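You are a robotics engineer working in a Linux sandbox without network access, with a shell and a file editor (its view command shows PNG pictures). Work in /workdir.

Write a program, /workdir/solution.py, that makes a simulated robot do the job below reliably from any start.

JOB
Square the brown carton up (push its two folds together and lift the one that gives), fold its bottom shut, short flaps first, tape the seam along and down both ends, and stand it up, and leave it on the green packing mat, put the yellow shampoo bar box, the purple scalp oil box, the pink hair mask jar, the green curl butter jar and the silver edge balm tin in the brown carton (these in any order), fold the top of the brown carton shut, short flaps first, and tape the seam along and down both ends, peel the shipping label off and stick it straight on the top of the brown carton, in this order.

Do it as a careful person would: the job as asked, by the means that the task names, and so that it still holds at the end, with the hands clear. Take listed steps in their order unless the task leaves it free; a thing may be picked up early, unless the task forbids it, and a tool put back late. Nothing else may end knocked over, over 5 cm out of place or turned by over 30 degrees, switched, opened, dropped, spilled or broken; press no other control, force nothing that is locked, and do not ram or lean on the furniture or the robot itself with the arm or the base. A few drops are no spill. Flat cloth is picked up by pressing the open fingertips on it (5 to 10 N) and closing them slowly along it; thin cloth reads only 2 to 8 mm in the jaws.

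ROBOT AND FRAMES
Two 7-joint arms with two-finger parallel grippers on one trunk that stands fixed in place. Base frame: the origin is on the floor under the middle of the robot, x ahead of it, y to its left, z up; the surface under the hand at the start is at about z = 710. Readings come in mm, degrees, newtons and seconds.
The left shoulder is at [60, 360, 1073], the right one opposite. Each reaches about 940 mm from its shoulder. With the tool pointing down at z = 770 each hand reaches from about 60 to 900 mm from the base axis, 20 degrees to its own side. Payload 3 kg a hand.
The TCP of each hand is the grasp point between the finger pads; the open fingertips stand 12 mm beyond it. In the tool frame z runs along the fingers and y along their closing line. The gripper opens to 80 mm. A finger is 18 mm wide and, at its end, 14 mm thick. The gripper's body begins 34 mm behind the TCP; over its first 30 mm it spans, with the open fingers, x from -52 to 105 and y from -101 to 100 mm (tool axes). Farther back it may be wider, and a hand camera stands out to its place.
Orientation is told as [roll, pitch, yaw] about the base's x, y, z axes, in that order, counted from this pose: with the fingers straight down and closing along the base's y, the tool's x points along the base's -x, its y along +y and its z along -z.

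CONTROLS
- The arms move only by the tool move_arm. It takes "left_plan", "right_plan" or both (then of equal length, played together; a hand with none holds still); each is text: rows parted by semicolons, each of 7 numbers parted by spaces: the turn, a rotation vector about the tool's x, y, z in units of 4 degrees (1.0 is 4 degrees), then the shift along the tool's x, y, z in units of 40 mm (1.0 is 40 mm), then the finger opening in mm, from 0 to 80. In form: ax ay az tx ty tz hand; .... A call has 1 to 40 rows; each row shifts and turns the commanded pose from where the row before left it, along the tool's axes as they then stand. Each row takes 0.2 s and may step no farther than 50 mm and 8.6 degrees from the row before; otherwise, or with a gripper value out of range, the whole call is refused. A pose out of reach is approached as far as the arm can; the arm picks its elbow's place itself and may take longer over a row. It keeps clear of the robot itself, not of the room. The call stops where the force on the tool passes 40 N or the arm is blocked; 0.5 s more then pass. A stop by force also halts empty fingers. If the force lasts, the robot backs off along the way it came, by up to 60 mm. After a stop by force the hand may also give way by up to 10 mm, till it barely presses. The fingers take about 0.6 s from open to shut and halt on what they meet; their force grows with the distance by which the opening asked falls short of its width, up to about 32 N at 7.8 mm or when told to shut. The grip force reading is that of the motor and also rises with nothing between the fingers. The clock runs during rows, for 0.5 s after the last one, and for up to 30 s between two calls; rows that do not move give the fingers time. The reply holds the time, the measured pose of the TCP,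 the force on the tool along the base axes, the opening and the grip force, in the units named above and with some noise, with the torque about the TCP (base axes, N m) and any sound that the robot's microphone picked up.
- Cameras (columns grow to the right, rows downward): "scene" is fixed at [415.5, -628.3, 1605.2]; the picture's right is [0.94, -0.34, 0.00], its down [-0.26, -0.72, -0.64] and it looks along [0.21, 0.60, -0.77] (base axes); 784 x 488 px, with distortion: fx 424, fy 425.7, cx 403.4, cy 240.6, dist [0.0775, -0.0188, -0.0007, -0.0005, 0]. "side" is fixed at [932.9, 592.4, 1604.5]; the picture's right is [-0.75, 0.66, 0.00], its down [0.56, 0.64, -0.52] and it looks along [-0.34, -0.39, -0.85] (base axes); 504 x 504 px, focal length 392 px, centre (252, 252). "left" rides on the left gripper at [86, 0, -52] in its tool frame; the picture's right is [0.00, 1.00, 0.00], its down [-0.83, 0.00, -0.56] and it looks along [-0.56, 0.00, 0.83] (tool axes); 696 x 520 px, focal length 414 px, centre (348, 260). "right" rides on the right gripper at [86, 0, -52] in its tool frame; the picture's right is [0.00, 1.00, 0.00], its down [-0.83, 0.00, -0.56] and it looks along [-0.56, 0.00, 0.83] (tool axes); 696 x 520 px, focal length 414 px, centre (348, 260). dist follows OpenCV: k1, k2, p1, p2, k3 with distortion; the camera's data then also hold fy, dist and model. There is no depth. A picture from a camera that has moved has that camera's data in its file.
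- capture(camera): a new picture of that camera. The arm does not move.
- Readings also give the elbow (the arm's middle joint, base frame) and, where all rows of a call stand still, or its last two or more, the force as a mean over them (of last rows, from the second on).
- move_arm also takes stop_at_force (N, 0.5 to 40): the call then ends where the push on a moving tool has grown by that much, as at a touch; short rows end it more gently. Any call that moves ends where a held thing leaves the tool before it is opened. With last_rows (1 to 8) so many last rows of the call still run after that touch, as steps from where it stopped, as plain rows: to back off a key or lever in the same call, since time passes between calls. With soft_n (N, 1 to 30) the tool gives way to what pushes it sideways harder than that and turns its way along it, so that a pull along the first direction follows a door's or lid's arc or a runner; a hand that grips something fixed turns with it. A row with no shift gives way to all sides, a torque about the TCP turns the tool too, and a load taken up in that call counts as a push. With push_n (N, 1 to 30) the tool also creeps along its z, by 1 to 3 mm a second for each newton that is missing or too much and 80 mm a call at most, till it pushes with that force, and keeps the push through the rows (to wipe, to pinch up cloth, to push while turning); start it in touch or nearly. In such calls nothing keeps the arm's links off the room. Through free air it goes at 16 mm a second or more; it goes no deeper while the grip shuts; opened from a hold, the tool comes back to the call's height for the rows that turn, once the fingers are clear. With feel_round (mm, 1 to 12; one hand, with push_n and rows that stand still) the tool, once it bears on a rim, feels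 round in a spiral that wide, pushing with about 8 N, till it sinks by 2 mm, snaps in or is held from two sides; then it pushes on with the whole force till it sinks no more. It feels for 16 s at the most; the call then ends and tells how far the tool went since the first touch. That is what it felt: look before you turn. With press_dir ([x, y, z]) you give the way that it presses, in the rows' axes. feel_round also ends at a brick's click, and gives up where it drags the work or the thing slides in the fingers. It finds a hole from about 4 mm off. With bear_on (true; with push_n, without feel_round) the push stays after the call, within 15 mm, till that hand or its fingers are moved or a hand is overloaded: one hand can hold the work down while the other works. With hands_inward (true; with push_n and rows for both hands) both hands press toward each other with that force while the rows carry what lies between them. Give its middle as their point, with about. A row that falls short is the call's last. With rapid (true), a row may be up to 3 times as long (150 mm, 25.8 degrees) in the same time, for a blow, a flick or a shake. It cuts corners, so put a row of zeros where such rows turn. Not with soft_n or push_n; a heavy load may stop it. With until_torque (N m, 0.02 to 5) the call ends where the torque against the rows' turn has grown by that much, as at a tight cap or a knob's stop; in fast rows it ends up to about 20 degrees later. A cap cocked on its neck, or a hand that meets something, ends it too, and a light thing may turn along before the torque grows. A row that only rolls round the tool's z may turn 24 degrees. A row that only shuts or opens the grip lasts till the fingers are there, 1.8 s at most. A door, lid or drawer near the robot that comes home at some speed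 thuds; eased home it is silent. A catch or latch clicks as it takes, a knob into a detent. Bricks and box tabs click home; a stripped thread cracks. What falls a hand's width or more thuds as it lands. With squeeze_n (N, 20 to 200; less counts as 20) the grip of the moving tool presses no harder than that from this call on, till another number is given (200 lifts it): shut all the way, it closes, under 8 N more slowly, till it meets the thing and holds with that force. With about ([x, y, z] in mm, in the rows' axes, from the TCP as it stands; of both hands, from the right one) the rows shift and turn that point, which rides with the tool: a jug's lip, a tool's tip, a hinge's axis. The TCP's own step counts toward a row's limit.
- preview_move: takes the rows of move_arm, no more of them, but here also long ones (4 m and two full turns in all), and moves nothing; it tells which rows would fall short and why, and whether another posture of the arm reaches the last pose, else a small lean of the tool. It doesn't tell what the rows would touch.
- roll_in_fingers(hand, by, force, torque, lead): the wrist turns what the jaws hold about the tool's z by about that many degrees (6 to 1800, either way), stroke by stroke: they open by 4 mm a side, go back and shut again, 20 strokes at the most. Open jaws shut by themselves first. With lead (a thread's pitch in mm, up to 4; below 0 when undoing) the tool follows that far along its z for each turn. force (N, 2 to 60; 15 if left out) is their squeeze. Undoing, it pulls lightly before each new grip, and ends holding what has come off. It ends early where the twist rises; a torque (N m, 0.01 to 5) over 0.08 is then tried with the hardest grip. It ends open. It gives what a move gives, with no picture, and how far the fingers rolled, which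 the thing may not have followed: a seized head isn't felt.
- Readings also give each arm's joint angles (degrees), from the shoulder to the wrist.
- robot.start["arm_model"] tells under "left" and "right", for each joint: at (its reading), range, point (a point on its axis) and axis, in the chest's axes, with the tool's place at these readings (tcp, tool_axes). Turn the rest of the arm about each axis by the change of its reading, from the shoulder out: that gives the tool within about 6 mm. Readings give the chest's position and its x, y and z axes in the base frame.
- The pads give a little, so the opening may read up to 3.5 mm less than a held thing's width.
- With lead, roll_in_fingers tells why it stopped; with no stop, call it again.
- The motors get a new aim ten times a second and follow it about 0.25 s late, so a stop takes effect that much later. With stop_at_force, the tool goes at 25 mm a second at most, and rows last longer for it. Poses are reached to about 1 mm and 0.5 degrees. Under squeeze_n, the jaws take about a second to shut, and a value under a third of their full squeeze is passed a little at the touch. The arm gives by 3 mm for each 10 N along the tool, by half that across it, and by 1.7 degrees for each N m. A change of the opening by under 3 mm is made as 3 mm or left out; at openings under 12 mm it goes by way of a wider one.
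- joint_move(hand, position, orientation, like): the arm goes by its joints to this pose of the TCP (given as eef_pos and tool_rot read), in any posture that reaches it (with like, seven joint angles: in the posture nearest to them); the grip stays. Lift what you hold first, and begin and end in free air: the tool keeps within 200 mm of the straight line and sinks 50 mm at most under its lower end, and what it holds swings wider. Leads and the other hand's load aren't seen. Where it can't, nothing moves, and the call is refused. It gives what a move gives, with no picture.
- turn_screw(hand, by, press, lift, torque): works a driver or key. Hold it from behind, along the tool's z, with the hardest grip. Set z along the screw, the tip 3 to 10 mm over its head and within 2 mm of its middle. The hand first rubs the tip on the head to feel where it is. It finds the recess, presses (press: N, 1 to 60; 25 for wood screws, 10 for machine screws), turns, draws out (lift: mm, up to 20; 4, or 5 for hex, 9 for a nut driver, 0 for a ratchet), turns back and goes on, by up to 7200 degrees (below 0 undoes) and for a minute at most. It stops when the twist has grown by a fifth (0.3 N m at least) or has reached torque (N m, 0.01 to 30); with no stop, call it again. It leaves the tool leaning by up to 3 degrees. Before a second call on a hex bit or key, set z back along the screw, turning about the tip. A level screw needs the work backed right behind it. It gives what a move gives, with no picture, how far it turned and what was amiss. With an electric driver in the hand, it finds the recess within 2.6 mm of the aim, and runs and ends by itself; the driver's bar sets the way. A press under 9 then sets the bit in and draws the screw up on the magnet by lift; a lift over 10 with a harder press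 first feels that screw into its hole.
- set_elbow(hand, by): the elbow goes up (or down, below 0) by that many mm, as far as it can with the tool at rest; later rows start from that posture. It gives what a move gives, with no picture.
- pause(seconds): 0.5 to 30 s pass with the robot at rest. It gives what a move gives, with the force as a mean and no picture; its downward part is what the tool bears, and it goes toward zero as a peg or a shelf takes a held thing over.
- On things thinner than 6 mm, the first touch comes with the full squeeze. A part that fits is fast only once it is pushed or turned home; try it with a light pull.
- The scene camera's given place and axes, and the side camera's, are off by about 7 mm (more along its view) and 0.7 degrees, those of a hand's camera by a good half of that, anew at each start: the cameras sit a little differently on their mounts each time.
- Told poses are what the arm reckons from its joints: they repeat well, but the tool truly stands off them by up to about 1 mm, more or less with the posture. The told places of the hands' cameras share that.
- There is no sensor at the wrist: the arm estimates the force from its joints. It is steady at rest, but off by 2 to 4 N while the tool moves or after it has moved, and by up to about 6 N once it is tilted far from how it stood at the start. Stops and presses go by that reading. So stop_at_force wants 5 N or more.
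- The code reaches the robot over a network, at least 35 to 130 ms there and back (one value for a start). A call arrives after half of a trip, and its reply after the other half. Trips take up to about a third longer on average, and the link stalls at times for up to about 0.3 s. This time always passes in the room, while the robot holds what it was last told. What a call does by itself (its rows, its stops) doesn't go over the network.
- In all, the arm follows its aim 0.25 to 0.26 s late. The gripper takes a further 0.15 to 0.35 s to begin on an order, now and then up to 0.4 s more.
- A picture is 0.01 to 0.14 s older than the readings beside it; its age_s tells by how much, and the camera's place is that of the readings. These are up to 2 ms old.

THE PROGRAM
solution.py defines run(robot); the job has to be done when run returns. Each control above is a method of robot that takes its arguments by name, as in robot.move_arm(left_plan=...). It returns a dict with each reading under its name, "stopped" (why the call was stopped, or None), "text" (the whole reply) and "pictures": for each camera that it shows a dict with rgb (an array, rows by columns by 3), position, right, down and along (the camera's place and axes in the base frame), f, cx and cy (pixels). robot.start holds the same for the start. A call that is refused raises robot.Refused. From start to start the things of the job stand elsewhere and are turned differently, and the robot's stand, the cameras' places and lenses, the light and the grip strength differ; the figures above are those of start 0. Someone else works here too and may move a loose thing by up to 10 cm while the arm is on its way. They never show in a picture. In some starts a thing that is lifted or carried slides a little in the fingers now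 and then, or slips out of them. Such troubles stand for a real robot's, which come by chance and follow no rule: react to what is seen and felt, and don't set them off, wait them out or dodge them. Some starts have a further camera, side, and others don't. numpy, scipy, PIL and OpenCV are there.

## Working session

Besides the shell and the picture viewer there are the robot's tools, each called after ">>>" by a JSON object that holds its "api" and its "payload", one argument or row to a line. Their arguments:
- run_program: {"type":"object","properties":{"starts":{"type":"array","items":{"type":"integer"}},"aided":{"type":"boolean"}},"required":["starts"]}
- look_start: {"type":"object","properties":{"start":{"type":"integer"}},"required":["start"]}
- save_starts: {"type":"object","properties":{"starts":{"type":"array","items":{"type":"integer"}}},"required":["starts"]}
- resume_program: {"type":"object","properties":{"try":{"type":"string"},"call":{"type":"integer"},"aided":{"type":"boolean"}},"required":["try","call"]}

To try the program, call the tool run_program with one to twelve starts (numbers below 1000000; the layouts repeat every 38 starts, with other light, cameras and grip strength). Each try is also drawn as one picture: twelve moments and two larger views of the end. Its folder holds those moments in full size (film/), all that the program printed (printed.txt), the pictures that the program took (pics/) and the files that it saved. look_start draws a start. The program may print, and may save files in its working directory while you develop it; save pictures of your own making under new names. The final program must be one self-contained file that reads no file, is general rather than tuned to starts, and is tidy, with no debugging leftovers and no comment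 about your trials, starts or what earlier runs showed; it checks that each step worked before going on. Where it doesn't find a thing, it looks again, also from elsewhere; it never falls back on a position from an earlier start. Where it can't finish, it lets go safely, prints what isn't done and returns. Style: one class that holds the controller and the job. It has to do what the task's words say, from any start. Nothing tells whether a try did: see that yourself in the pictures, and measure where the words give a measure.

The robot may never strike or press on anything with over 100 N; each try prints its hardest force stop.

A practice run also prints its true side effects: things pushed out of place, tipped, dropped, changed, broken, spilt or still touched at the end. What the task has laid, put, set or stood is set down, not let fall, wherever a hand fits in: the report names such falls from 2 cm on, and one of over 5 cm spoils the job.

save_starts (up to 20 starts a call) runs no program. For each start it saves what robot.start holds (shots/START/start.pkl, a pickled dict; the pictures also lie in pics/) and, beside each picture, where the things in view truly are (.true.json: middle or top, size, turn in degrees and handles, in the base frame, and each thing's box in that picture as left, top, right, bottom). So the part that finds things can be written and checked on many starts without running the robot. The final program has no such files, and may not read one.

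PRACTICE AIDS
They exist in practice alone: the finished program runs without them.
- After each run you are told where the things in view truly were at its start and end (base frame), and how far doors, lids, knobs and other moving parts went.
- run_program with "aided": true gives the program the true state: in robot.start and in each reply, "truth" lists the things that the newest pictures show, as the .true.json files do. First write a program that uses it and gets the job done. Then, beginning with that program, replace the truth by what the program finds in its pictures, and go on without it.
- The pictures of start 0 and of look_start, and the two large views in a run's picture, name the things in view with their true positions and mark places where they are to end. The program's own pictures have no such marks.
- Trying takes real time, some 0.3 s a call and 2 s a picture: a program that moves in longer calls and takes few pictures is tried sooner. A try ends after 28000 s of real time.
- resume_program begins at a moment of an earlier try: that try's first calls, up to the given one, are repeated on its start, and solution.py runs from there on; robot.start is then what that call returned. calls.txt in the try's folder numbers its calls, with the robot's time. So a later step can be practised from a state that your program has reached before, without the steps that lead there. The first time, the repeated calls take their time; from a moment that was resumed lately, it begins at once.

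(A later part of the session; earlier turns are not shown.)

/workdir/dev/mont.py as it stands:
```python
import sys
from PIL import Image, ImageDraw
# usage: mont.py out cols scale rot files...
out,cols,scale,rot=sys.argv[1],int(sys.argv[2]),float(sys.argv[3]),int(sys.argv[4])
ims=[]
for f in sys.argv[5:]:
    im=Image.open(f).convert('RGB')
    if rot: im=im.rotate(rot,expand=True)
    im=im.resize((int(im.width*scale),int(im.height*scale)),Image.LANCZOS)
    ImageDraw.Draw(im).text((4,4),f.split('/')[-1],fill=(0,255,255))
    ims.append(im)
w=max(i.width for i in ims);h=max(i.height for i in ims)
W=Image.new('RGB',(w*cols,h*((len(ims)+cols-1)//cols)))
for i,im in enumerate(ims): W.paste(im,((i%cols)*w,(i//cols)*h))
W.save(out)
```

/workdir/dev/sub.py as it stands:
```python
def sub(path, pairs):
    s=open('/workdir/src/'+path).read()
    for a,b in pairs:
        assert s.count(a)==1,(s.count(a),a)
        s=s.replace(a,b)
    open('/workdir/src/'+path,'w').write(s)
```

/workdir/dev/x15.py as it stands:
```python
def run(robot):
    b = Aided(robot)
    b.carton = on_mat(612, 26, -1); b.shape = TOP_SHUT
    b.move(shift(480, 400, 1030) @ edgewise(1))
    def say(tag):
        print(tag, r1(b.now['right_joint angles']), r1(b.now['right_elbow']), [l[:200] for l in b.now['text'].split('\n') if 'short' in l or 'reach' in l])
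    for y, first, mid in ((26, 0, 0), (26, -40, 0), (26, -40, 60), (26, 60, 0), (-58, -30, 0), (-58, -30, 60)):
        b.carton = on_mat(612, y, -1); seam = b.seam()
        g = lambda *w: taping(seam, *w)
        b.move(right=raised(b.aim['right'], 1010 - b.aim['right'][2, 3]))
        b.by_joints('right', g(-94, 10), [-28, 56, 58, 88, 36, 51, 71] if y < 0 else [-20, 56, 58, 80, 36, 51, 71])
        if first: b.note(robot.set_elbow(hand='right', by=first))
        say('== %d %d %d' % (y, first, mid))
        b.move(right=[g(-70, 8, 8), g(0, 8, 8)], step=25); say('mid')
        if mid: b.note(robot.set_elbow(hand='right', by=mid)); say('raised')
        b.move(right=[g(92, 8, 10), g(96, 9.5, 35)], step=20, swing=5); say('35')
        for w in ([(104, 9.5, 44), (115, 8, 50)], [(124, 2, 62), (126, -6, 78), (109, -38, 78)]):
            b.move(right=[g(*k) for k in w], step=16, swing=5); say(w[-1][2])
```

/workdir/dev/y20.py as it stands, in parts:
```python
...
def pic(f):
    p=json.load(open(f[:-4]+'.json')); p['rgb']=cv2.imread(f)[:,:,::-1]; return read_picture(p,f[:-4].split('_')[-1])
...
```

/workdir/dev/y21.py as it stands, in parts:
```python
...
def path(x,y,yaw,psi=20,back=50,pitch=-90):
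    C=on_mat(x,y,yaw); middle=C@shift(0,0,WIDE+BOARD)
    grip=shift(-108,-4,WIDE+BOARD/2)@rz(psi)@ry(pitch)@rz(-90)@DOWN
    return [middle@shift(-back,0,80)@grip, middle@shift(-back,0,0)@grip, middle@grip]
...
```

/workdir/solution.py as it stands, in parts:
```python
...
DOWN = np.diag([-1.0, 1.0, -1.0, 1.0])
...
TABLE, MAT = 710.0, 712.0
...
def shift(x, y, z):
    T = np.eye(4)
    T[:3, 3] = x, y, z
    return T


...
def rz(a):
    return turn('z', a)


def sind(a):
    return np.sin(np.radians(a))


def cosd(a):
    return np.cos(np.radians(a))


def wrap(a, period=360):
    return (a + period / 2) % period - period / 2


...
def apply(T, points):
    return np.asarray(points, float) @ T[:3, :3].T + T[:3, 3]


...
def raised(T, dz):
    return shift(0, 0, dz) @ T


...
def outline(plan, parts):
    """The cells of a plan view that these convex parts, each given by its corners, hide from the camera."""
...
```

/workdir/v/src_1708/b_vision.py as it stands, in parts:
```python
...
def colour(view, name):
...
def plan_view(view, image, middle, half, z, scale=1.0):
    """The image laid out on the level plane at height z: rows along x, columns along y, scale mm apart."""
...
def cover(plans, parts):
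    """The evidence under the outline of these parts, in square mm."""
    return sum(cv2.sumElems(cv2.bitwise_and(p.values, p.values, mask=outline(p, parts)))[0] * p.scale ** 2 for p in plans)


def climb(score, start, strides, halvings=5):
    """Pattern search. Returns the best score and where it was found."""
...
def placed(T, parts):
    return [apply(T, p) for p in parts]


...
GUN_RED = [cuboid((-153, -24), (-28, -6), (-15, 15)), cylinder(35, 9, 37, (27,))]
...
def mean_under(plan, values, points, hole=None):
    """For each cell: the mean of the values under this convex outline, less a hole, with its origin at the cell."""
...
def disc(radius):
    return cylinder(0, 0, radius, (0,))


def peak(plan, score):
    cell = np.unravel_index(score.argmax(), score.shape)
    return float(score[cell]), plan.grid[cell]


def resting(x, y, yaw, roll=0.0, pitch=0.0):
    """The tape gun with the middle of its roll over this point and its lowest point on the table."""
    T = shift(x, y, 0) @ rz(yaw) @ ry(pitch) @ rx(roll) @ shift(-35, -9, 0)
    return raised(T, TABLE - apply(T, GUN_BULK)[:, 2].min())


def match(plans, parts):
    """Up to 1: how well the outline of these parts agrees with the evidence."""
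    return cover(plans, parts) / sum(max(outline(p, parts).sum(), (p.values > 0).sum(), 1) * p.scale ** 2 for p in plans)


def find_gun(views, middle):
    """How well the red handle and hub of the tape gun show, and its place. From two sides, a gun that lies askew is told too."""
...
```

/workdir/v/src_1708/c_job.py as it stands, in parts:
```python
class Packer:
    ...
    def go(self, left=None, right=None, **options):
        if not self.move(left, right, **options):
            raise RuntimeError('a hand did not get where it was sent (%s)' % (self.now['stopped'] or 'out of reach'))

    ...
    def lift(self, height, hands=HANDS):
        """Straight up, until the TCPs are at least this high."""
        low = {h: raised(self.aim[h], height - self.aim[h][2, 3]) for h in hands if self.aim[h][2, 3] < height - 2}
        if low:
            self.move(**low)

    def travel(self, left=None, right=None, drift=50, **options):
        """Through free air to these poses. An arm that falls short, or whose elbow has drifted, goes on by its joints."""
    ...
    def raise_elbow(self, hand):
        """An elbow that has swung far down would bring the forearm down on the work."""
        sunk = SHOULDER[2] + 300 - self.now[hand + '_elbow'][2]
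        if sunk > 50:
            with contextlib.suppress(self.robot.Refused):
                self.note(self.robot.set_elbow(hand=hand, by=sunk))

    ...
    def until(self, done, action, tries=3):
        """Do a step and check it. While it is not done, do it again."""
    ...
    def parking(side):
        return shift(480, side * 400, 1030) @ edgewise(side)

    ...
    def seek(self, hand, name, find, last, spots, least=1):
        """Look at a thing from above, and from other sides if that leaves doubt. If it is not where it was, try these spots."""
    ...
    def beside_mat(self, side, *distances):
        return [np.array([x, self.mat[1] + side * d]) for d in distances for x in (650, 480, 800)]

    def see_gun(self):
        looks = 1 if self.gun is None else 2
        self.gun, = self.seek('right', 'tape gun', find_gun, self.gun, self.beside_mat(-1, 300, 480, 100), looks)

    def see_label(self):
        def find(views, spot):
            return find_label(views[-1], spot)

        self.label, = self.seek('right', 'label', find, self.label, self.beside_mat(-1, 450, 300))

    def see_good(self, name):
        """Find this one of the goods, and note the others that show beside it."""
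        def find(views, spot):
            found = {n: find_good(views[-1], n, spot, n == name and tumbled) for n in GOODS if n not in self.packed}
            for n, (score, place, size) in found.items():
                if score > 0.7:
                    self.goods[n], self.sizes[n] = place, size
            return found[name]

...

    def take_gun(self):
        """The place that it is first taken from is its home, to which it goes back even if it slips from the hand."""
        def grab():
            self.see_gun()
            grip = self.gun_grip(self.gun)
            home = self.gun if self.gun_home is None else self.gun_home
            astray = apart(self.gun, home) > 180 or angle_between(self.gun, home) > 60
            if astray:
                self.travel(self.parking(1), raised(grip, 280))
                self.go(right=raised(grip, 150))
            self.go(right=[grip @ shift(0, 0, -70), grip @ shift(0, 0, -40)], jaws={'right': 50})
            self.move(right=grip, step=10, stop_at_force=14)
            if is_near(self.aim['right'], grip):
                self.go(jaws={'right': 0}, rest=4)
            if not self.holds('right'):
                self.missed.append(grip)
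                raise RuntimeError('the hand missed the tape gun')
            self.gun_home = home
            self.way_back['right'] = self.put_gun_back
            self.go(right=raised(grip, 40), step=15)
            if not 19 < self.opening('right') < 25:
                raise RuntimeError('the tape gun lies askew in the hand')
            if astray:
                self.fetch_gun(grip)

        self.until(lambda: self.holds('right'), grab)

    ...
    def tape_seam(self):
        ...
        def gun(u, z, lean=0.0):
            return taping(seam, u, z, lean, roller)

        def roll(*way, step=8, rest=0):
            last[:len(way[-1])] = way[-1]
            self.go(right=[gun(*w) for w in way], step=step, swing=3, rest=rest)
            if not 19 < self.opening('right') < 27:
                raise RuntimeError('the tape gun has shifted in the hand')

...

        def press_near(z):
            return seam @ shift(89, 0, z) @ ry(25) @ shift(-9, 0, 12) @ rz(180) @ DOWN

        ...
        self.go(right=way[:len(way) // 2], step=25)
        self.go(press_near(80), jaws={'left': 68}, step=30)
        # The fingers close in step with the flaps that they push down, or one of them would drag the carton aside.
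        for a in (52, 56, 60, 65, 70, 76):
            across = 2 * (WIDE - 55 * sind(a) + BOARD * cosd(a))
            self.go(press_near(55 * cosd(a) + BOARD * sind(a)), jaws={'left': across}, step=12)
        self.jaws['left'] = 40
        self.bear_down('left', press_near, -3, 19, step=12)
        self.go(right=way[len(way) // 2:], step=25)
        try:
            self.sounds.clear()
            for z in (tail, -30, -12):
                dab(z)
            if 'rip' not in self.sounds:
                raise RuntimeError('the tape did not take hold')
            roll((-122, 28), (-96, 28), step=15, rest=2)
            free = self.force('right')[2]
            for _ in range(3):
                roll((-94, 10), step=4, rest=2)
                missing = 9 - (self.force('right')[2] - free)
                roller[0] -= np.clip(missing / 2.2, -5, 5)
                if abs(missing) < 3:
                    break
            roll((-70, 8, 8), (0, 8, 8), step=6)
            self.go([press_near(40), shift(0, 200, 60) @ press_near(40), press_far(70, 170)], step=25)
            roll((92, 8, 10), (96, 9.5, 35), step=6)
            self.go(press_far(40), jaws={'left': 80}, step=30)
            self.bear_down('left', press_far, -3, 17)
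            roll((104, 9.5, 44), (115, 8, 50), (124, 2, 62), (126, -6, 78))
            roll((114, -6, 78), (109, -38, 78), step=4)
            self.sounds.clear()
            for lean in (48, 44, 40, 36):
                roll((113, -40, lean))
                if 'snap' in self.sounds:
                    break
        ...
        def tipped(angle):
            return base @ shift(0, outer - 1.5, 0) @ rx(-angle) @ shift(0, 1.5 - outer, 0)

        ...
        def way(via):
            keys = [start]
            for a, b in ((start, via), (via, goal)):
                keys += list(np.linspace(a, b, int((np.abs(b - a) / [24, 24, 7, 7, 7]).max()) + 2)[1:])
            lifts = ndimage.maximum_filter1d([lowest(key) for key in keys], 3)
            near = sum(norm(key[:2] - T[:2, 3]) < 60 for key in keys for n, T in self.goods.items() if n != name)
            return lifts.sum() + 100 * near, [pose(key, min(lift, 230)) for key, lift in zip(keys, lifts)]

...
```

>>> {"api": "resume_program", "payload": {
  "try": "102_start272",
  "call": 341
}}

```text
start 272: the program crashed; ended at 643 s after 0 calls; force stops 0; side effects: none; picture: runs/105_start272/film.png
truly, at the start (base frame, mm): brown carton middle [487.0, -74.0, 714.0], turned 135.0 degrees; green packing mat top [610.0, 5.0, 712.0], turned -90.0 degrees; yellow shampoo bar box middle [410.0, 311.0, 725.0], turned -150.0 degrees; brown carton inside top [517.0, -43.0, 791.0], turned 135.0 degrees; purple scalp oil box middle [760.0, 350.0, 727.0], turned -71.0 degrees; pink hair mask jar middle [712.0, 249.0, 731.0], turned -4.0 degrees; green curl butter jar middle [621.0, 451.0, 731.0], turned -30.0 degrees; silver edge balm tin middle [534.0, 428.0, 724.0], turned -2.0 degrees;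 shipping label middle [503.0, -446.0, 785.0], turned -79.0 degrees; red tape gun middle [566.0, -275.0, 739.0], turned -1.0 degrees; brown carton left wall middle [508.0, -95.0, 721.0], turned to 2.0 degrees (shut 90.0, open 0.0); brown carton left bottom flap middle [568.0, -36.0, 722.0], turned to 0.0 degrees (shut 90.0, open 0.0); brown carton left top flap middle [447.0, -155.0, 720.0], turned to 0.0 degrees (shut 90.0, open 0.0); brown carton front bottom flap middle [550.0, -11.0, 715.0], turned to 0.0 degrees (shut 90.0, open 0.0); brown carton front top flap middle [424.0, -136.0, 713.0], turned to 0.1 degrees (shut 90.0, open 0.0); label feeder middle [529.0, -441.0, 747.0], turned -79.0 degrees
truly, at the end (base frame, mm): brown carton middle [610.0, -133.0, 764.0], turned -180.0 degrees; shipping label middle [503.0, -446.0, 785.0], turned -79.0 degrees; brown carton back top flap middle [604.0, -9.0, 839.0], turned to 51.1 degrees (shut 90.0, open 0.0); brown carton front top flap middle [610.0, -103.0, 838.0], turned to 52.7 degrees (shut 90.0, open 0.0); red tape gun middle [567.0, -280.0, 739.0], turned -2.0 degrees; brown carton back wall middle [603.0, 20.0, 764.0], turned to 92.6 degrees (shut 90.0, open 0.0); brown carton right top flap middle [538.0, -55.0, 812.0], turned to 88.7 degrees (shut 90.0, open 0.0); label feeder middle [529.0, -441.0, 747.0], turned -79.0 degrees; brown carton left top flap middle [676.0, -58.0, 812.0], turned to 88.8 degrees (shut 90.0, open 0.0); brown carton right wall middle [500.0, -56.0, 764.0], turned to 87.4 degrees (shut 90.0, open 0.0); brown carton left wall middle [714.0, -56.0, 764.0], turned to 87.4 degrees (shut 90.0, open 0.0); carton leaflet middle [924.0, 32.0, 843.0], turned -84.0 degrees
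truly, parts that move: brown carton left wall turns from 90 (shut) to 0 (open) degrees: 2 at the start, 2 to 87.4 on the way, 87.4 at the end; brown carton left bottom flap turns from 90 (shut) to 0 (open) degrees: 0 at the start, 0 to 0 on the way, 0 at the end; brown carton left top flap turns from 90 (shut) to 0 (open) degrees: 0 at the start, 0 to 88.8 on the way, 88.8 at the end; brown carton front bottom flap turns from 90 (shut) to 0 (open) degrees: 0 at the start, 0 to 0 on the way, 0 at the end; brown carton front top flap turns from 90 (shut) to 0 (open) degrees: 0.1 at the start, 0.1 to 52.7 on the way, 52.7 at the end; brown carton back top flap turns from 90 (shut) to 0 (open) degrees: 51.1 at the start, 51.1 to 51.1 on the way, 51.1 at the end; brown carton back wall turns from 90 (shut) to 0 (open) degrees: 92.6 at the start, 92.6 to 92.6 on the way, 92.6 at the end; brown carton right top flap turns from 90 (shut) to 0 (open) degrees: 88.7 at the start, 88.7 to 88.7 on the way, 88.7 at the end
Traceback (most recent call last):
  File "solution.py", line 1929, in run
    b.carton = on_mat(612, 26, -1); b.shape = TOP_SHUT
                                              ^^^^^^^^
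NameError: name 'TOP_SHUT' is not defined. Did you mean: 'TOP_SHORTS'?
```

```bash
cd /workdir; python dev/mont.py /tmp/m.png 4 0.5 0 $(ls runs/104_start241/pics/*_right.png | tail -13 | head -12); grep -n "^def find_gun" -A40 src/b_vision.py; ls -d runs/*start{36,74,112,150,188}
```

```text
348:def find_gun(views, middle):
349-    """How well the red handle and hub of the tape gun show, and its place. From two sides, a gun that lies askew is told too."""
350-    def score(plans):
351-        return lambda p: cover(plans, placed(resting(*p), GUN_RED)) - 12 * np.abs(p[3:]).sum()
352-
353-    reds = [colour(v, 'red') for v in views]
354-    rough = [plan_view(v, red, middle, 320, 760, 3.0) for v, red in zip(views, reds)]
355-    _, hub = peak(rough[0], sum(mean_under(p, np.maximum(p.values, 0), disc(36)) for p in rough))
356-    fine = [plan_view(v, red, hub, 240, 750) for v, red in zip(views, reds)]
357-    strides = np.array([8, 8, 8, 8, 8]) * (np.arange(5) < (5 if len(views) > 1 else 3))
358-    tries = [climb(score(rough), (*hub, yaw, 0, 0), 2 * strides, 2) for yaw in range(0, 360, 30)]
359-    _, p = climb(score(fine), max(tries, key=lambda t: t[0])[1], strides / 2, 4)
360-    return match(fine, placed(resting(*p), GUN_RED)), resting(*p)
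361-
362-
363-def rectangle(xs, ys):
364-    return cuboid(xs, ys, (0,))[[0, 1, 3, 2]]
365-
366-
367-def sides_of(corners):
368-    return np.stack([corners, np.roll(corners, 1, 0)], 1)
369-
370-
371-def fit_label(view, place):
372-    """How much brighter the label is than what lies around it, edge by edge, and the place where that is most."""
373-    def steps(p):
374-        edges = apply(shift(*p[:2], place[2, 3]) @ rz(p[2]), sides_of(rectangle((-57, 57), (-38, 38))))
375-        light = along_lines(view, edges, (-2, -1, 1, 2))
376-        return np.nan_to_num(np.clip(light[:, 2:].mean(1) - light[:, :2].mean(1), -0.8, 0.8)).mean(1)
377-
378-    starts = [(*apply(place, [x, y, 0])[:2], yaw_of(place)) for x in range(-16, 17, 2) for y in range(-9, 10, 3)]
379-    _, p = climb(lambda p: steps(p).sum(), max(starts, key=lambda p: steps(p).sum()), (4, 4, 4), 5)
380-    return steps(p), shift(*p[:2], place[2, 3]) @ rz(p[2])
381-
382-
383-def find_label(view, middle):
384-    """How plainly a bright label shows on the dark feeder (about 1 at best), and its place."""
385-    plan = plan_view(view, view.light - np.median(view.light), middle, 320, FEEDER_TOP, 3.0)
386-    margins = [rectangle((-20, 80), (43, 55)), rectangle((-20, 80), (-55, -43)), rectangle((62, 80), (-55, 55))]
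387-    found = []
388-    for yaw in range(-180, 180, 6):
runs/084_start150ls: cannot access 'runs/*start36': No such file or directory
ls: cannot access 'runs/*start74': No such file or directory
ls: cannot access 'runs/*start112': No such file or directory
ls: cannot access 'runs/*start188': No such file or directory
```

View /tmp/m.png

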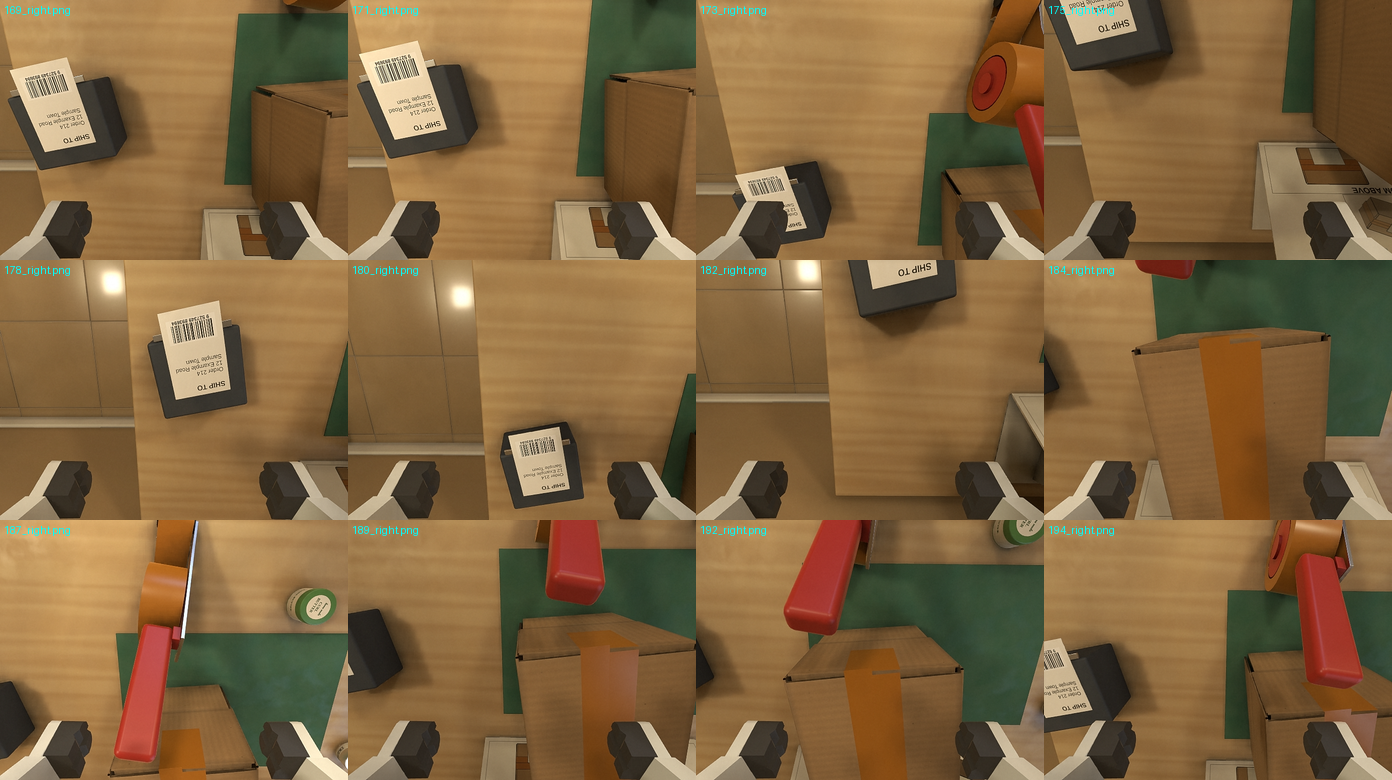

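```bash
cd /workdir && sed -i "s/b.shape = TOP_SHUT/b.shape = ('top', 90, 90)/; s/((26, 0, 0), (26, -40, 0), (26, -40, 60), (26, 60, 0), (-58, -30, 0), (-58, -30, 60))/((26, 0, 0), (26, -40, 0), (26, -40, 150), (-58, -30, 0), (-58, -30, 150))/" dev/x15.py && dev/mk.sh dev/x15.py; grep -n "^GUN_" -A1 src/*.py | cut -c1-170; grep -n "^def resting" -A12 src/*.py; grep -n "^def cover" -A12 src/b_vision.py; grep -n "^def match" -A14 src/b_vision.py;  grep -n "^def placed" -A4 src/*.py; grep -n "^def plan_view" -A14 src/b_vision.py; grep -n "^def edgewise" -A5 src/*.py; cat dev/y20.py; grep -n "def shove" -A22 src/c_job.py
```

```text
src/a_geo.py:226:GUN_HANDLE = shift(-39, -17, 0)
src/a_geo.py:227:GUN_GRIP = GUN_HANDLE @ DOWN @ ry(-17.5)
src/a_geo.py:228:GUN_ROLLER = np.array([142.0, -52.0, 0.0])
src/a_geo.py:229:GUN_BALLS = ([(x, -17, 0, 18) for x in range(-138, -20, 28)] + [(142, -52, z, 13) for z in (-18, 0, 18)] + [(100, -20, 0, 32)]
src/a_geo.py-230-             + [(35 + 28 * cosd(a), 9 + 28 * sind(a), 0, 34) for a in range(0, 360, 45)])
src/a_geo.py:231:GUN_UPRIGHT = np.array([[0, -1, 0, 0], [0, 0, 1, 0], [-1, 0, 0, 0], [0, 0, 0, 1.0]])
src/a_geo.py-232-
--
src/b_vision.py:314:GUN_RED = [cuboid((-153, -24), (-28, -6), (-15, 15)), cylinder(35, 9, 37, (27,))]
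src/b_vision.py:315:GUN_BULK = np.vstack([GUN_RED[0], cylinder(35, 9, 54, (-29, 29)), cylinder(142, -52, 12, (-29, 29))])
src/b_vision.py-316-
src/b_vision.py:337:def resting(x, y, yaw, roll=0.0, pitch=0.0):
src/b_vision.py-338-    """The tape gun with the middle of its roll over this point and its lowest point on the table."""
src/b_vision.py-339-    T = shift(x, y, 0) @ rz(yaw) @ ry(pitch) @ rx(roll) @ shift(-35, -9, 0)
src/b_vision.py-340-    return raised(T, TABLE - apply(T, GUN_BULK)[:, 2].min())
src/b_vision.py-341-
src/b_vision.py-342-
src/b_vision.py-343-def match(plans, parts):
src/b_vision.py-344-    """Up to 1: how well the outline of these parts agrees with the evidence."""
src/b_vision.py-345-    return cover(plans, parts) / sum(max(outline(p, parts).sum(), (p.values > 0).sum(), 1) * p.scale ** 2 for p in plans)
src/b_vision.py-346-
src/b_vision.py-347-
src/b_vision.py-348-def find_gun(views, middle):
src/b_vision.py-349-    """How well the red handle and hub of the tape gun show, and its place. From two sides, a gun that lies askew is told too."""
77:def cover(plans, parts):
78-    """The evidence under the outline of these parts, in square mm."""
79-    return sum(cv2.sumElems(cv2.bitwise_and(p.values, p.values, mask=outline(p, parts)))[0] * p.scale ** 2 for p in plans)
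80-
81-
82-def climb(score, start, strides, halvings=5):
83-    """Pattern search. Returns the best score and where it was found."""
84-    at, strides = np.array(start, float), np.array(strides, float)
85-    best = score(at)
86-    for _ in range(halvings + 1):
87-        for _ in range(12):
88-            before = best
89-            for stride in np.diag(strides)[strides > 0]:
343:def match(plans, parts):
344-    """Up to 1: how well the outline of these parts agrees with the evidence."""
345-    return cover(plans, parts) / sum(max(outline(p, parts).sum(), (p.values > 0).sum(), 1) * p.scale ** 2 for p in plans)
346-
347-
348-def find_gun(views, middle):
349-    """How well the red handle and hub of the tape gun show, and its place. From two sides, a gun that lies askew is told too."""
350-    def score(plans):
351-        return lambda p: cover(plans, placed(resting(*p), GUN_RED)) - 12 * np.abs(p[3:]).sum()
352-
353-    reds = [colour(v, 'red') for v in views]
354-    rough = [plan_view(v, red, middle, 320, 760, 3.0) for v, red in zip(views, reds)]
355-    _, hub = peak(rough[0], sum(mean_under(p, np.maximum(p.values, 0), disc(36)) for p in rough))
356-    fine = [plan_view(v, red, hub, 240, 750) for v, red in zip(views, reds)]
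357-    strides = np.array([8, 8, 8, 8, 8]) * (np.arange(5) < (5 if len(views) > 1 else 3))
src/b_vision.py:215:def placed(T, parts):
src/b_vision.py-216-    return [apply(T, p) for p in parts]
src/b_vision.py-217-
src/b_vision.py-218-
src/b_vision.py-219-def off_mat(views, mat, scale):
57:def plan_view(view, image, middle, half, z, scale=1.0):
58-    """The image laid out on the level plane at height z: rows along x, columns along y, scale mm apart."""
59-    corner = np.asarray(middle, float)[:2] - half
60-    size = np.int32(2 * np.ones(2) * half / scale) + 1
61-    grid = np.moveaxis(np.indices(size), 0, 2) * scale + corner
62-    values = sample(view, image, np.dstack([grid, np.full(size, z)]))
63-    return SimpleNamespace(eye=view.pose[:3, 3], corner=corner, z=z, scale=scale, grid=grid, values=values)
64-
65-
66-def outline(plan, parts):
67-    """The cells of a plan view that these convex parts, each given by its corners, hide from the camera."""
68-    mask = np.zeros(plan.values.shape, np.uint8)
69-    for points in parts:
70-        rays = points - plan.eye
71-        spots = plan.eye[:2] + rays[:, :2] * (plan.z - plan.eye[2]) / np.minimum(rays[:, 2:], -20)
src/a_geo.py:124:def edgewise(side, tilt=0.0):
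src/a_geo.py-125-    """Fingers side by side along x, camera outward, the hand leaning toward its own side."""
src/a_geo.py-126-    return rx(-side * tilt) @ rz(-side * 90) @ DOWN
src/a_geo.py-127-
src/a_geo.py-128-
src/a_geo.py-129-def touch(point, normal, R):
import sys,json,glob; sys.path.insert(0,'/workdir')
from solution import *
def pic(f):
    p=json.load(open(f[:-4]+'.json')); p['rgb']=cv2.imread(f)[:,:,::-1]; return read_picture(p,f[:-4].split('_')[-1])
if __name__=='__main__':
    d='runs/095_start215/pics/'
    print(sorted(glob.glob(d+'*right.png'))[:6])
    P=Packer.__new__(Packer)
    for n in (379,390,493):
        v=pic(d+'%d_right.png'%n); s,L=find_label(v,np.array([620,-440.])); g=find_gun([v,pic(d+'%d_right.png'%(n+2))],np.array([590,-285.]))
        print(s,L[:3,3].round(),yaw_of(L),g[0],g[1][:3,3].round(1),yaw_of(g[1]))
        P.label=L; G=P.gun_grip(g[1]); print(' grip',G[:3,3].round(1),G[:3,2].round(2))
        for x in (-52,-40,-30,-20,0,20):
            print('  ',x,[apply(inv(L)@G,[x,y,-34]).round().tolist() for y in (-101,-80,-60)])
540:    def shove(self, hand, contact, outward, goal):
541-        """Push the carton to this place with both fingertips on one wall. Contact and outward are in the carton's frame."""
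542-        def push(frame, gap=0.0):
543-            return frame @ shift(*np.multiply(outward, gap)) @ contact
544-
545-        self.go(**{hand: raised(push(self.carton, 20), 110)}, jaws={hand: 80})
546-        self.go(**{hand: push(self.carton, 15)}, step=20)
547-        self.go(**{hand: [push(blend(self.carton, goal, t)) for t in (0, 0.5, 1)]}, step=6, swing=2)
548-        self.go(**{hand: [push(goal, 20), raised(push(goal, 20), 110)]}, step=20)
549-        self.carton = goal
550-
551-    # ------------------------------------------------------------------ taping
552-
553-    def seam(self):
554-        return self.carton @ shift(0, 0, CREASE[self.shape[0]]) @ rz(180)
555-
556-    def bring_in_reach(self):
557-        """Turn the carton to the right if the right hand could not get the gun behind it."""
558-        def in_reach():
559-            return norm(apply(taping(self.seam(), -135, -40), [0, 0, -207]) - SHOULDER * [1, -1, 1]) < 798
560-
561-        def turn_right():
562-            contact = touch([30, WIDE + BOARD, 88], [0, 1, 0], edgewise(1, 50))
```

>>> {"api": "resume_program", "payload": {
  "try": "102_start272",
  "call": 341
}}

```text
start 272: the program ran to its end; ended at 714 s after 37 calls; force stops 0; side effects: none; picture: runs/106_start272/film.png
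truly, at the start (base frame, mm): brown carton middle [487.0, -74.0, 714.0], turned 135.0 degrees; green packing mat top [610.0, 5.0, 712.0], turned -90.0 degrees; yellow shampoo bar box middle [410.0, 311.0, 725.0], turned -150.0 degrees; brown carton inside top [517.0, -43.0, 791.0], turned 135.0 degrees; purple scalp oil box middle [760.0, 350.0, 727.0], turned -71.0 degrees; pink hair mask jar middle [712.0, 249.0, 731.0], turned -4.0 degrees; green curl butter jar middle [621.0, 451.0, 731.0], turned -30.0 degrees; silver edge balm tin middle [534.0, 428.0, 724.0], turned -2.0 degrees; shipping label middle [503.0, -446.0, 785.0], turned -79.0 degrees; red tape gun middle [566.0, -275.0, 739.0], turned -1.0 degrees; brown carton left wall middle [508.0, -95.0, 721.0], turned to 2.0 degrees (shut 90.0, open 0.0); brown carton left bottom flap middle [568.0, -36.0, 722.0], turned to 0.0 degrees (shut 90.0, open 0.0); brown carton left top flap middle [447.0, -155.0, 720.0], turned to 0.0 degrees (shut 90.0, open 0.0); brown carton front bottom flap middle [550.0, -11.0, 715.0], turned to 0.0 degrees (shut 90.0, open 0.0); brown carton front top flap middle [424.0, -136.0, 713.0], turned to 0.1 degrees (shut 90.0, open 0.0); label feeder middle [529.0, -441.0, 747.0], turned -79.0 degrees
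truly, at the end (base frame, mm): brown carton middle [610.0, -133.0, 764.0], turned -180.0 degrees; shipping label middle [503.0, -446.0, 785.0], turned -79.0 degrees; brown carton right wall middle [500.0, -56.0, 764.0], turned to 87.4 degrees (shut 90.0, open 0.0); brown carton right top flap middle [538.0, -55.0, 812.0], turned to 88.7 degrees (shut 90.0, open 0.0); brown carton back top flap middle [604.0, -9.0, 839.0], turned to 51.1 degrees (shut 90.0, open 0.0); brown carton front top flap middle [610.0, -103.0, 838.0], turned to 52.7 degrees (shut 90.0, open 0.0); brown carton back wall middle [603.0, 20.0, 764.0], turned to 92.6 degrees (shut 90.0, open 0.0); brown carton back bottom flap middle [604.0, -18.0, 714.0], turned to 90.0 degrees (shut 90.0, open 0.0); brown carton left top flap middle [676.0, -58.0, 812.0], turned to 88.8 degrees (shut 90.0, open 0.0); red tape gun middle [567.0, -280.0, 739.0], turned -2.0 degrees; brown carton left wall middle [714.0, -56.0, 764.0], turned to 87.4 degrees (shut 90.0, open 0.0); label feeder middle [529.0, -441.0, 747.0], turned -79.0 degrees
truly, parts that move: brown carton left wall turns from 90 (shut) to 0 (open) degrees: 2 at the start, 2 to 87.4 on the way, 87.4 at the end; brown carton left bottom flap turns from 90 (shut) to 0 (open) degrees: 0 at the start, 0 to 0 on the way, 0 at the end; brown carton left top flap turns from 90 (shut) to 0 (open) degrees: 0 at the start, 0 to 88.8 on the way, 88.8 at the end; brown carton front bottom flap turns from 90 (shut) to 0 (open) degrees: 0 at the start, 0 to 0 on the way, 0 at the end; brown carton front top flap turns from 90 (shut) to 0 (open) degrees: 0.1 at the start, 0.1 to 52.7 on the way, 52.7 at the end; brown carton back top flap turns from 90 (shut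) to 0 (open) degrees: 51.1 at the start, 51.1 to 51.1 on the way, 51.1 at the end; brown carton back wall turns from 90 (shut) to 0 (open) degrees: 92.6 at the start, 92.6 to 92.6 on the way, 92.6 at the end; brown carton right top flap turns from 90 (shut) to 0 (open) degrees: 88.7 at the start, 88.7 to 88.7 on the way, 88.7 at the end
== 26 0 0 [-20,56,56,87,44,38,71] [354,-391,1211] []
mid [-36,51,73,115,56,23,50] [318,-449,1253] []
35 [-47,92,94,148,44,-28,14] [335,-536,1066] []
50 [-46,81,79,158,-3,-33,48] [337,-530,1109] ['right hand out of reach, approached as far as the arm can: row 4 (row 4: joint 6 at its end (1 is at the shoulder); short by 10.0 mm and 2.0 degrees)']
78 [-46,81,79,158,-4,-33,47] [336,-531,1104] ['right hand out of reach, approached as far as the arm can: row 1 (row 1: joint 6 at its end (1 is at the shoulder); short by 11.0 mm and 3.0 degrees)']
== 26 -40 0 [-26,67,69,89,22,32,82] [365,-426,1170] []
mid [-41,65,80,118,26,14,69] [336,-489,1191] []
35 [-48,81,86,152,14,-23,46] [329,-540,1118] []
50 [-47,85,81,158,3,-33,41] [336,-534,1090] ['right hand out of reach, approached as far as the arm can: row 4 (row 4: joint 6 at its end (1 is at the shoulder); short by 11.0 mm and 2.0 degrees)']
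78 [-47,84,81,158,3,-33,40] [335,-535,1091] ['right hand out of reach, approached as far as the arm can: row 1 (row 1: joint 6 at its end (1 is at the shoulder); short by 13.0 mm and 3.0 degrees)']
== 26 -40 150 [-26,67,69,89,22,32,82] [365,-425,1170] []
mid [-41,66,80,118,24,13,70] [336,-490,1188] []
raised [18,22,6,112,95,57,39] [244,-290,1334] []
35 [23,1,13,144,123,53,-8] [134,-309,1387] []
50 [25,-1,15,153,137,58,-33] [120,-308,1390] []
78 [29,24,12,155,147,82,-82] [228,-248,1330] []
== -58 -30 0 [-35,61,66,93,29,41,76] [343,-467,1196] []
mid [-52,59,80,123,35,23,61] [294,-531,1224] []
35 [-66,80,91,160,27,-15,34] [261,-612,1127] []
50 [-66,90,80,170,9,-30,23] [263,-615,1059] []
78 [-66,93,74,172,4,-33,17] [261,-614,1034] ['right hand out of reach, approached as far as the arm can: row 2 (row 2: joint 4, 6 at its end (1 is at the shoulder); short by 4.0 mm and 1.0 degrees)']
== -58 -30 150 [-35,61,66,93,28,40,76] [343,-467,1196] []
mid [-53,59,80,123,34,23,62] [294,-532,1223] []
raised [-22,23,41,118,81,53,39] [250,-380,1338] ['right hand out of reach, approached as far as the arm can: row 1']
35 [-23,-8,47,153,115,64,-4] [93,-309,1394] []
50 [-19,-13,48,164,128,69,-25] [65,-297,1393] []
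78 [-19,29,39,161,127,75,-93] [275,-379,1318] []
```

```bash
cd /workdir; python dev/mont.py /tmp/m.png 4 0.5 0 $(ls runs/104_start242/pics/*_right.png | tail -8)
```

```text
(no output)
```

View /tmp/m.png

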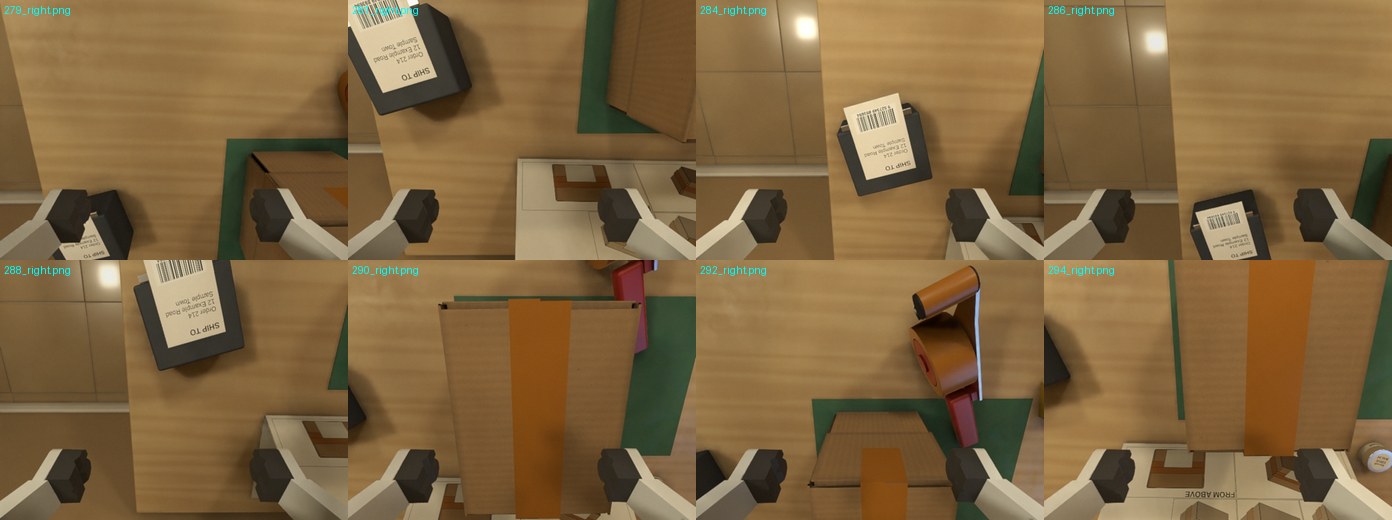

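```bash
cd /workdir && python - <<'E'
import sys; sys.path.insert(0,'dev')
from sub import sub
sub('c_job.py',[("""        self.go(right=way[len(way) // 2:], step=25)
""","""        self.go(right=way[len(way) // 2:], step=25)
        keep_elbow_in()
"""),("""            roll((92, 8, 10), (96, 9.5, 35), step=6)
""","""            keep_elbow_in()
            roll((92, 8, 10), (96, 9.5, 35), step=6)
"""),("""        def press_near(z):
""","""        def keep_elbow_in():
            \"\"\"With the elbow swung far out, the wrist would come to its stop as the gun is tipped.\"\"\"
            if self.now['right_joint angles'][2] > 45:
                self.raise_elbow('right')

        def press_near(z):
"""),("""        looks = 1 if self.gun is None else 2
        self.gun, = self.seek('right', 'tape gun', find_gun, self.gun, self.beside_mat(-1, 300, 480, 100), looks)
""","""        def find(views, spot):
            lying = find_gun(views, spot)
            if lying[0] > 0.58 or self.gun_home is None:
                return lying
            return max(lying, find_gun_on_edge(views, spot), key=lambda found: found[0])

        looks = 1 if self.gun is None else 2
        self.gun, = self.seek('right', 'tape gun', find, self.gun, self.beside_mat(-1, 300, 480, 100), looks)
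"""),("""    def take_gun(self):
""","""    def gun_lies_flat(self):
        self.see_gun()
        return self.gun[2, 2] > 0.5

    def lay_gun_flat(self):
        \"\"\"Tip a gun that has landed on edge onto its plate, by a push on the top of its roll.\"\"\"
        def finger(out):
            spot = apply(self.gun, [35, 9, 0])[:2] + out * np.array([cosd(facing), sind(facing)])
            return shift(*spot, TABLE + 100) @ rz(wrap(facing + 90, 180)) @ DOWN

        facing = np.degrees(np.arctan2(self.gun[1, 2], self.gun[0, 2]))
        self.travel(self.parking(1), raised(finger(68), 180), jaws={'right': 0})
        self.go(right=finger(68), step=10, stop_at_force=14)
        self.go(right=finger(-40), step=8)
        self.lift(990, ['right'])

    def take_gun(self):
"""),("""        def grab():
            self.see_gun()
""","""        def grab():
            if not self.gun_lies_flat():
                self.until(self.gun_lies_flat, self.lay_gun_flat)
""")])
sub('b_vision.py',[("""def rectangle(xs, ys):
""","""def find_gun_on_edge(views, middle):
    \"\"\"The same for a gun that stands on the rim of its roll, propped on its roller or its handle.\"\"\"
    def score(p):
        return cover(plans, placed(resting(*p), GUN_RED))

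    def start(yaw, roll, pitch):
        \"\"\"So turned, and with its handle on the line of sight through the red spot.\"\"\"
        handle = apply(resting(0, 0, yaw, roll, pitch), [-95, -17, 0])
        eye = plans[0].eye
        return (*(eye[:2] + (red - eye[:2]) * (eye[2] - handle[2]) / (eye[2] - 760) - handle[:2]), yaw, roll, pitch)

    plans = [plan_view(v, colour(v, 'red'), middle, 360, 760, 3.0) for v in views]
    _, red = peak(plans[0], mean_under(plans[0], np.maximum(plans[0].values, 0), disc(60)))
    starts = [start(yaw, *stance) for yaw in range(0, 360, 30) for stance in ((-90, 50), (-90, -20), (90, -10))]
    _, p = max((climb(score, p, (16, 16, 16, 0, 0), 2) for p in starts), key=lambda t: t[0])
    _, p = climb(score, p, (6, 6, 6, 0, 6), 3)
    return match(plans, placed(resting(*p), GUN_RED)), resting(*p)


def rectangle(xs, ys):
""")])
E
dev/mk.sh final; grep -n "^def wrap" -A3 solution.py; grep -n "def holds" -A3 solution.py; grep -n "def lift" -A6 solution.py; cat > dev/y25.py <<'E'
from y20 import *
import time
for d,sets in (('runs/104_start241/pics/',[((173,),(480,-195)),((184,),(650,5)),((187,),(480,5)),((187,189),(450,5)),((187,194),(450,5)),((187,192,194),(450,5)),((171,),(650,-195))]),('runs/104_start242/pics/',[((290,),(650,-45)),((292,),(480,-45)),((292,290),(450,50)),((279,),(480,-245))])):
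    for ns,spot in sets:
        vs=[pic('/workdir/'+d+'%d_right.png'%n) for n in ns]; t=time.time()
        a=find_gun(vs,np.array(spot,float)); s,G=find_gun_on_edge(vs,np.array(spot,float))
        print(ns,'flat %.2f'%a[0],'edge %.2f'%s,apply(G,[35,9,0]).round(),'x',G[:3,0].round(2),'hub',G[:3,2].round(2),'%.1fs'%(time.time()-t))
E
cd dev; python y25.py
```

```text
81:def wrap(a, period=360):
82-    return (a + period / 2) % period - period / 2
83-
84-
896:    def holds(self, hand):
897-        return self.jaws[hand] == 0 and self.opening(hand) > 1.5
898-
899-    def put_down(self, hand, above, grip):
862:    def lift(self, height, hands=HANDS):
863-        """Straight up, until the TCPs are at least this high."""
864-        low = {h: raised(self.aim[h], height - self.aim[h][2, 3]) for h in hands if self.aim[h][2, 3] < height - 2}
865-        if low:
866-            self.move(**low)
867-
868-    def travel(self, left=None, right=None, drift=50, **options):
(173,) flat 0.29 edge 0.31 [420.   0. 765.] x [-0.63  0.13 -0.77] hub [-0.21 -0.98  0.  ] 1.2s
(184,) flat 0.10 edge 0.17 [ 429. -212.  764.] x [-0.26 -0.9   0.34] hub [ 0.96 -0.28  0.  ] 1.0s
(187,) flat 0.47 edge 0.31 [460.  -4. 779.] x [-0.46  0.27 -0.84] hub [-0.51 -0.86  0.  ] 1.4s
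(187, 189) flat 0.53 edge 0.53 [419. -20. 765.] x [-0.64  0.02 -0.77] hub [-0.03 -1.    0.  ] 3.2s
(187, 194) flat 0.07 edge 0.65 [420. -12. 766.] x [-0.63  0.07 -0.77] hub [-0.12 -0.99  0.  ] 2.7s
(187, 192, 194) flat 0.44 edge 0.72 [420.   0. 765.] x [-0.62  0.18 -0.77] hub [-0.28 -0.96  0.  ] 5.5s
(171,) flat 0.00 edge 0.00 [ 443. -393.  765.] x [ 0.62  0.18 -0.77] hub [-0.28  0.96  0.  ] 0.6s
(290,) flat 0.03 edge 0.03 [465.  71. 771.] x [ 0.54 -0.27 -0.8 ] hub [0.45 0.89 0.  ] 1.4s
(292,) flat -0.29 edge 0.01 [610. 103. 771.] x [ 0.51  0.32 -0.8 ] hub [-0.53  0.85  0.  ] 1.5s
(292, 290) flat 0.00 edge 0.00 [462. 307. 764.] x [0.84 0.41 0.34] hub [-0.44  0.9   0.  ] 3.3s
(279,) flat 0.00 edge 0.00 [406.  10. 764.] x [ 0.91 -0.23  0.34] hub [0.24 0.97 0.  ] 1.1s
```

```bash
cd /workdir/dev && grep -n "^def colour" -A14 ../solution.py; grep -n "'red'" ../solution.py | head -3; cat > y26.py <<'E'
from y20 import *
out=[]
for f,spot in (('104_start241/pics/187',(480,5)),('104_start242/pics/292',(480,-45)),('104_start242/pics/290',(650,-45))):
    v=pic('/workdir/runs/%s_right.png'%f); im=cv2.imread('/workdir/runs/%s_right.png'%f); r=colour(v,'red')
    s,G=find_gun_on_edge([v],np.array(spot,float)); P=plan_view(v,r,spot,360,760,3.0); m=outline(P,placed(G,GUN_RED))
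    e=np.clip(np.nan_to_num(P.values)*100+128,0,255).astype(np.uint8); e=np.dstack([e,e,e]); e[cv2.Canny(m*255 if m.max()==1 else m,50,100)>0]=(0,255,0)
    rr=np.clip(r*100+128,0,255).astype(np.uint8)
    out.append(np.vstack([cv2.resize(im,(464,346)),cv2.resize(np.dstack([rr]*3),(464,346)),cv2.resize(e,(464,464))]))
cv2.imwrite('/tmp/m.png',np.hstack(out))
E
python y26.py
```

```text
272:def colour(view, name):
273-    warmth, tint = view.warmth, view.tint
274-    if name == 'green':
275-        return all_of(tint - warmth * 0.8 + 0.05, tint - 0.25, warmth + 0.35)
276-    if name == 'yellow':
277-        return all_of(tint - 0.3, warmth - tint + 0.05)
278-    if name == 'purple':
279-        return all_of(-0.1 - tint, 0.3 - warmth)
280-    if name == 'pink':
281-        return all_of(-0.1 - tint, warmth + 0.4 * tint + 0.1, 1.05 - warmth)
282-    return all_of(-0.25 - tint, warmth - 0.9)
283-
284-
285-def project(view, points):
286-    local = apply(inv(view.pose), points)
593:    reds = [colour(v, 'red') for v in views]
614:    plans = [plan_view(v, colour(v, 'red'), middle, 360, 760, 3.0) for v in views]
```

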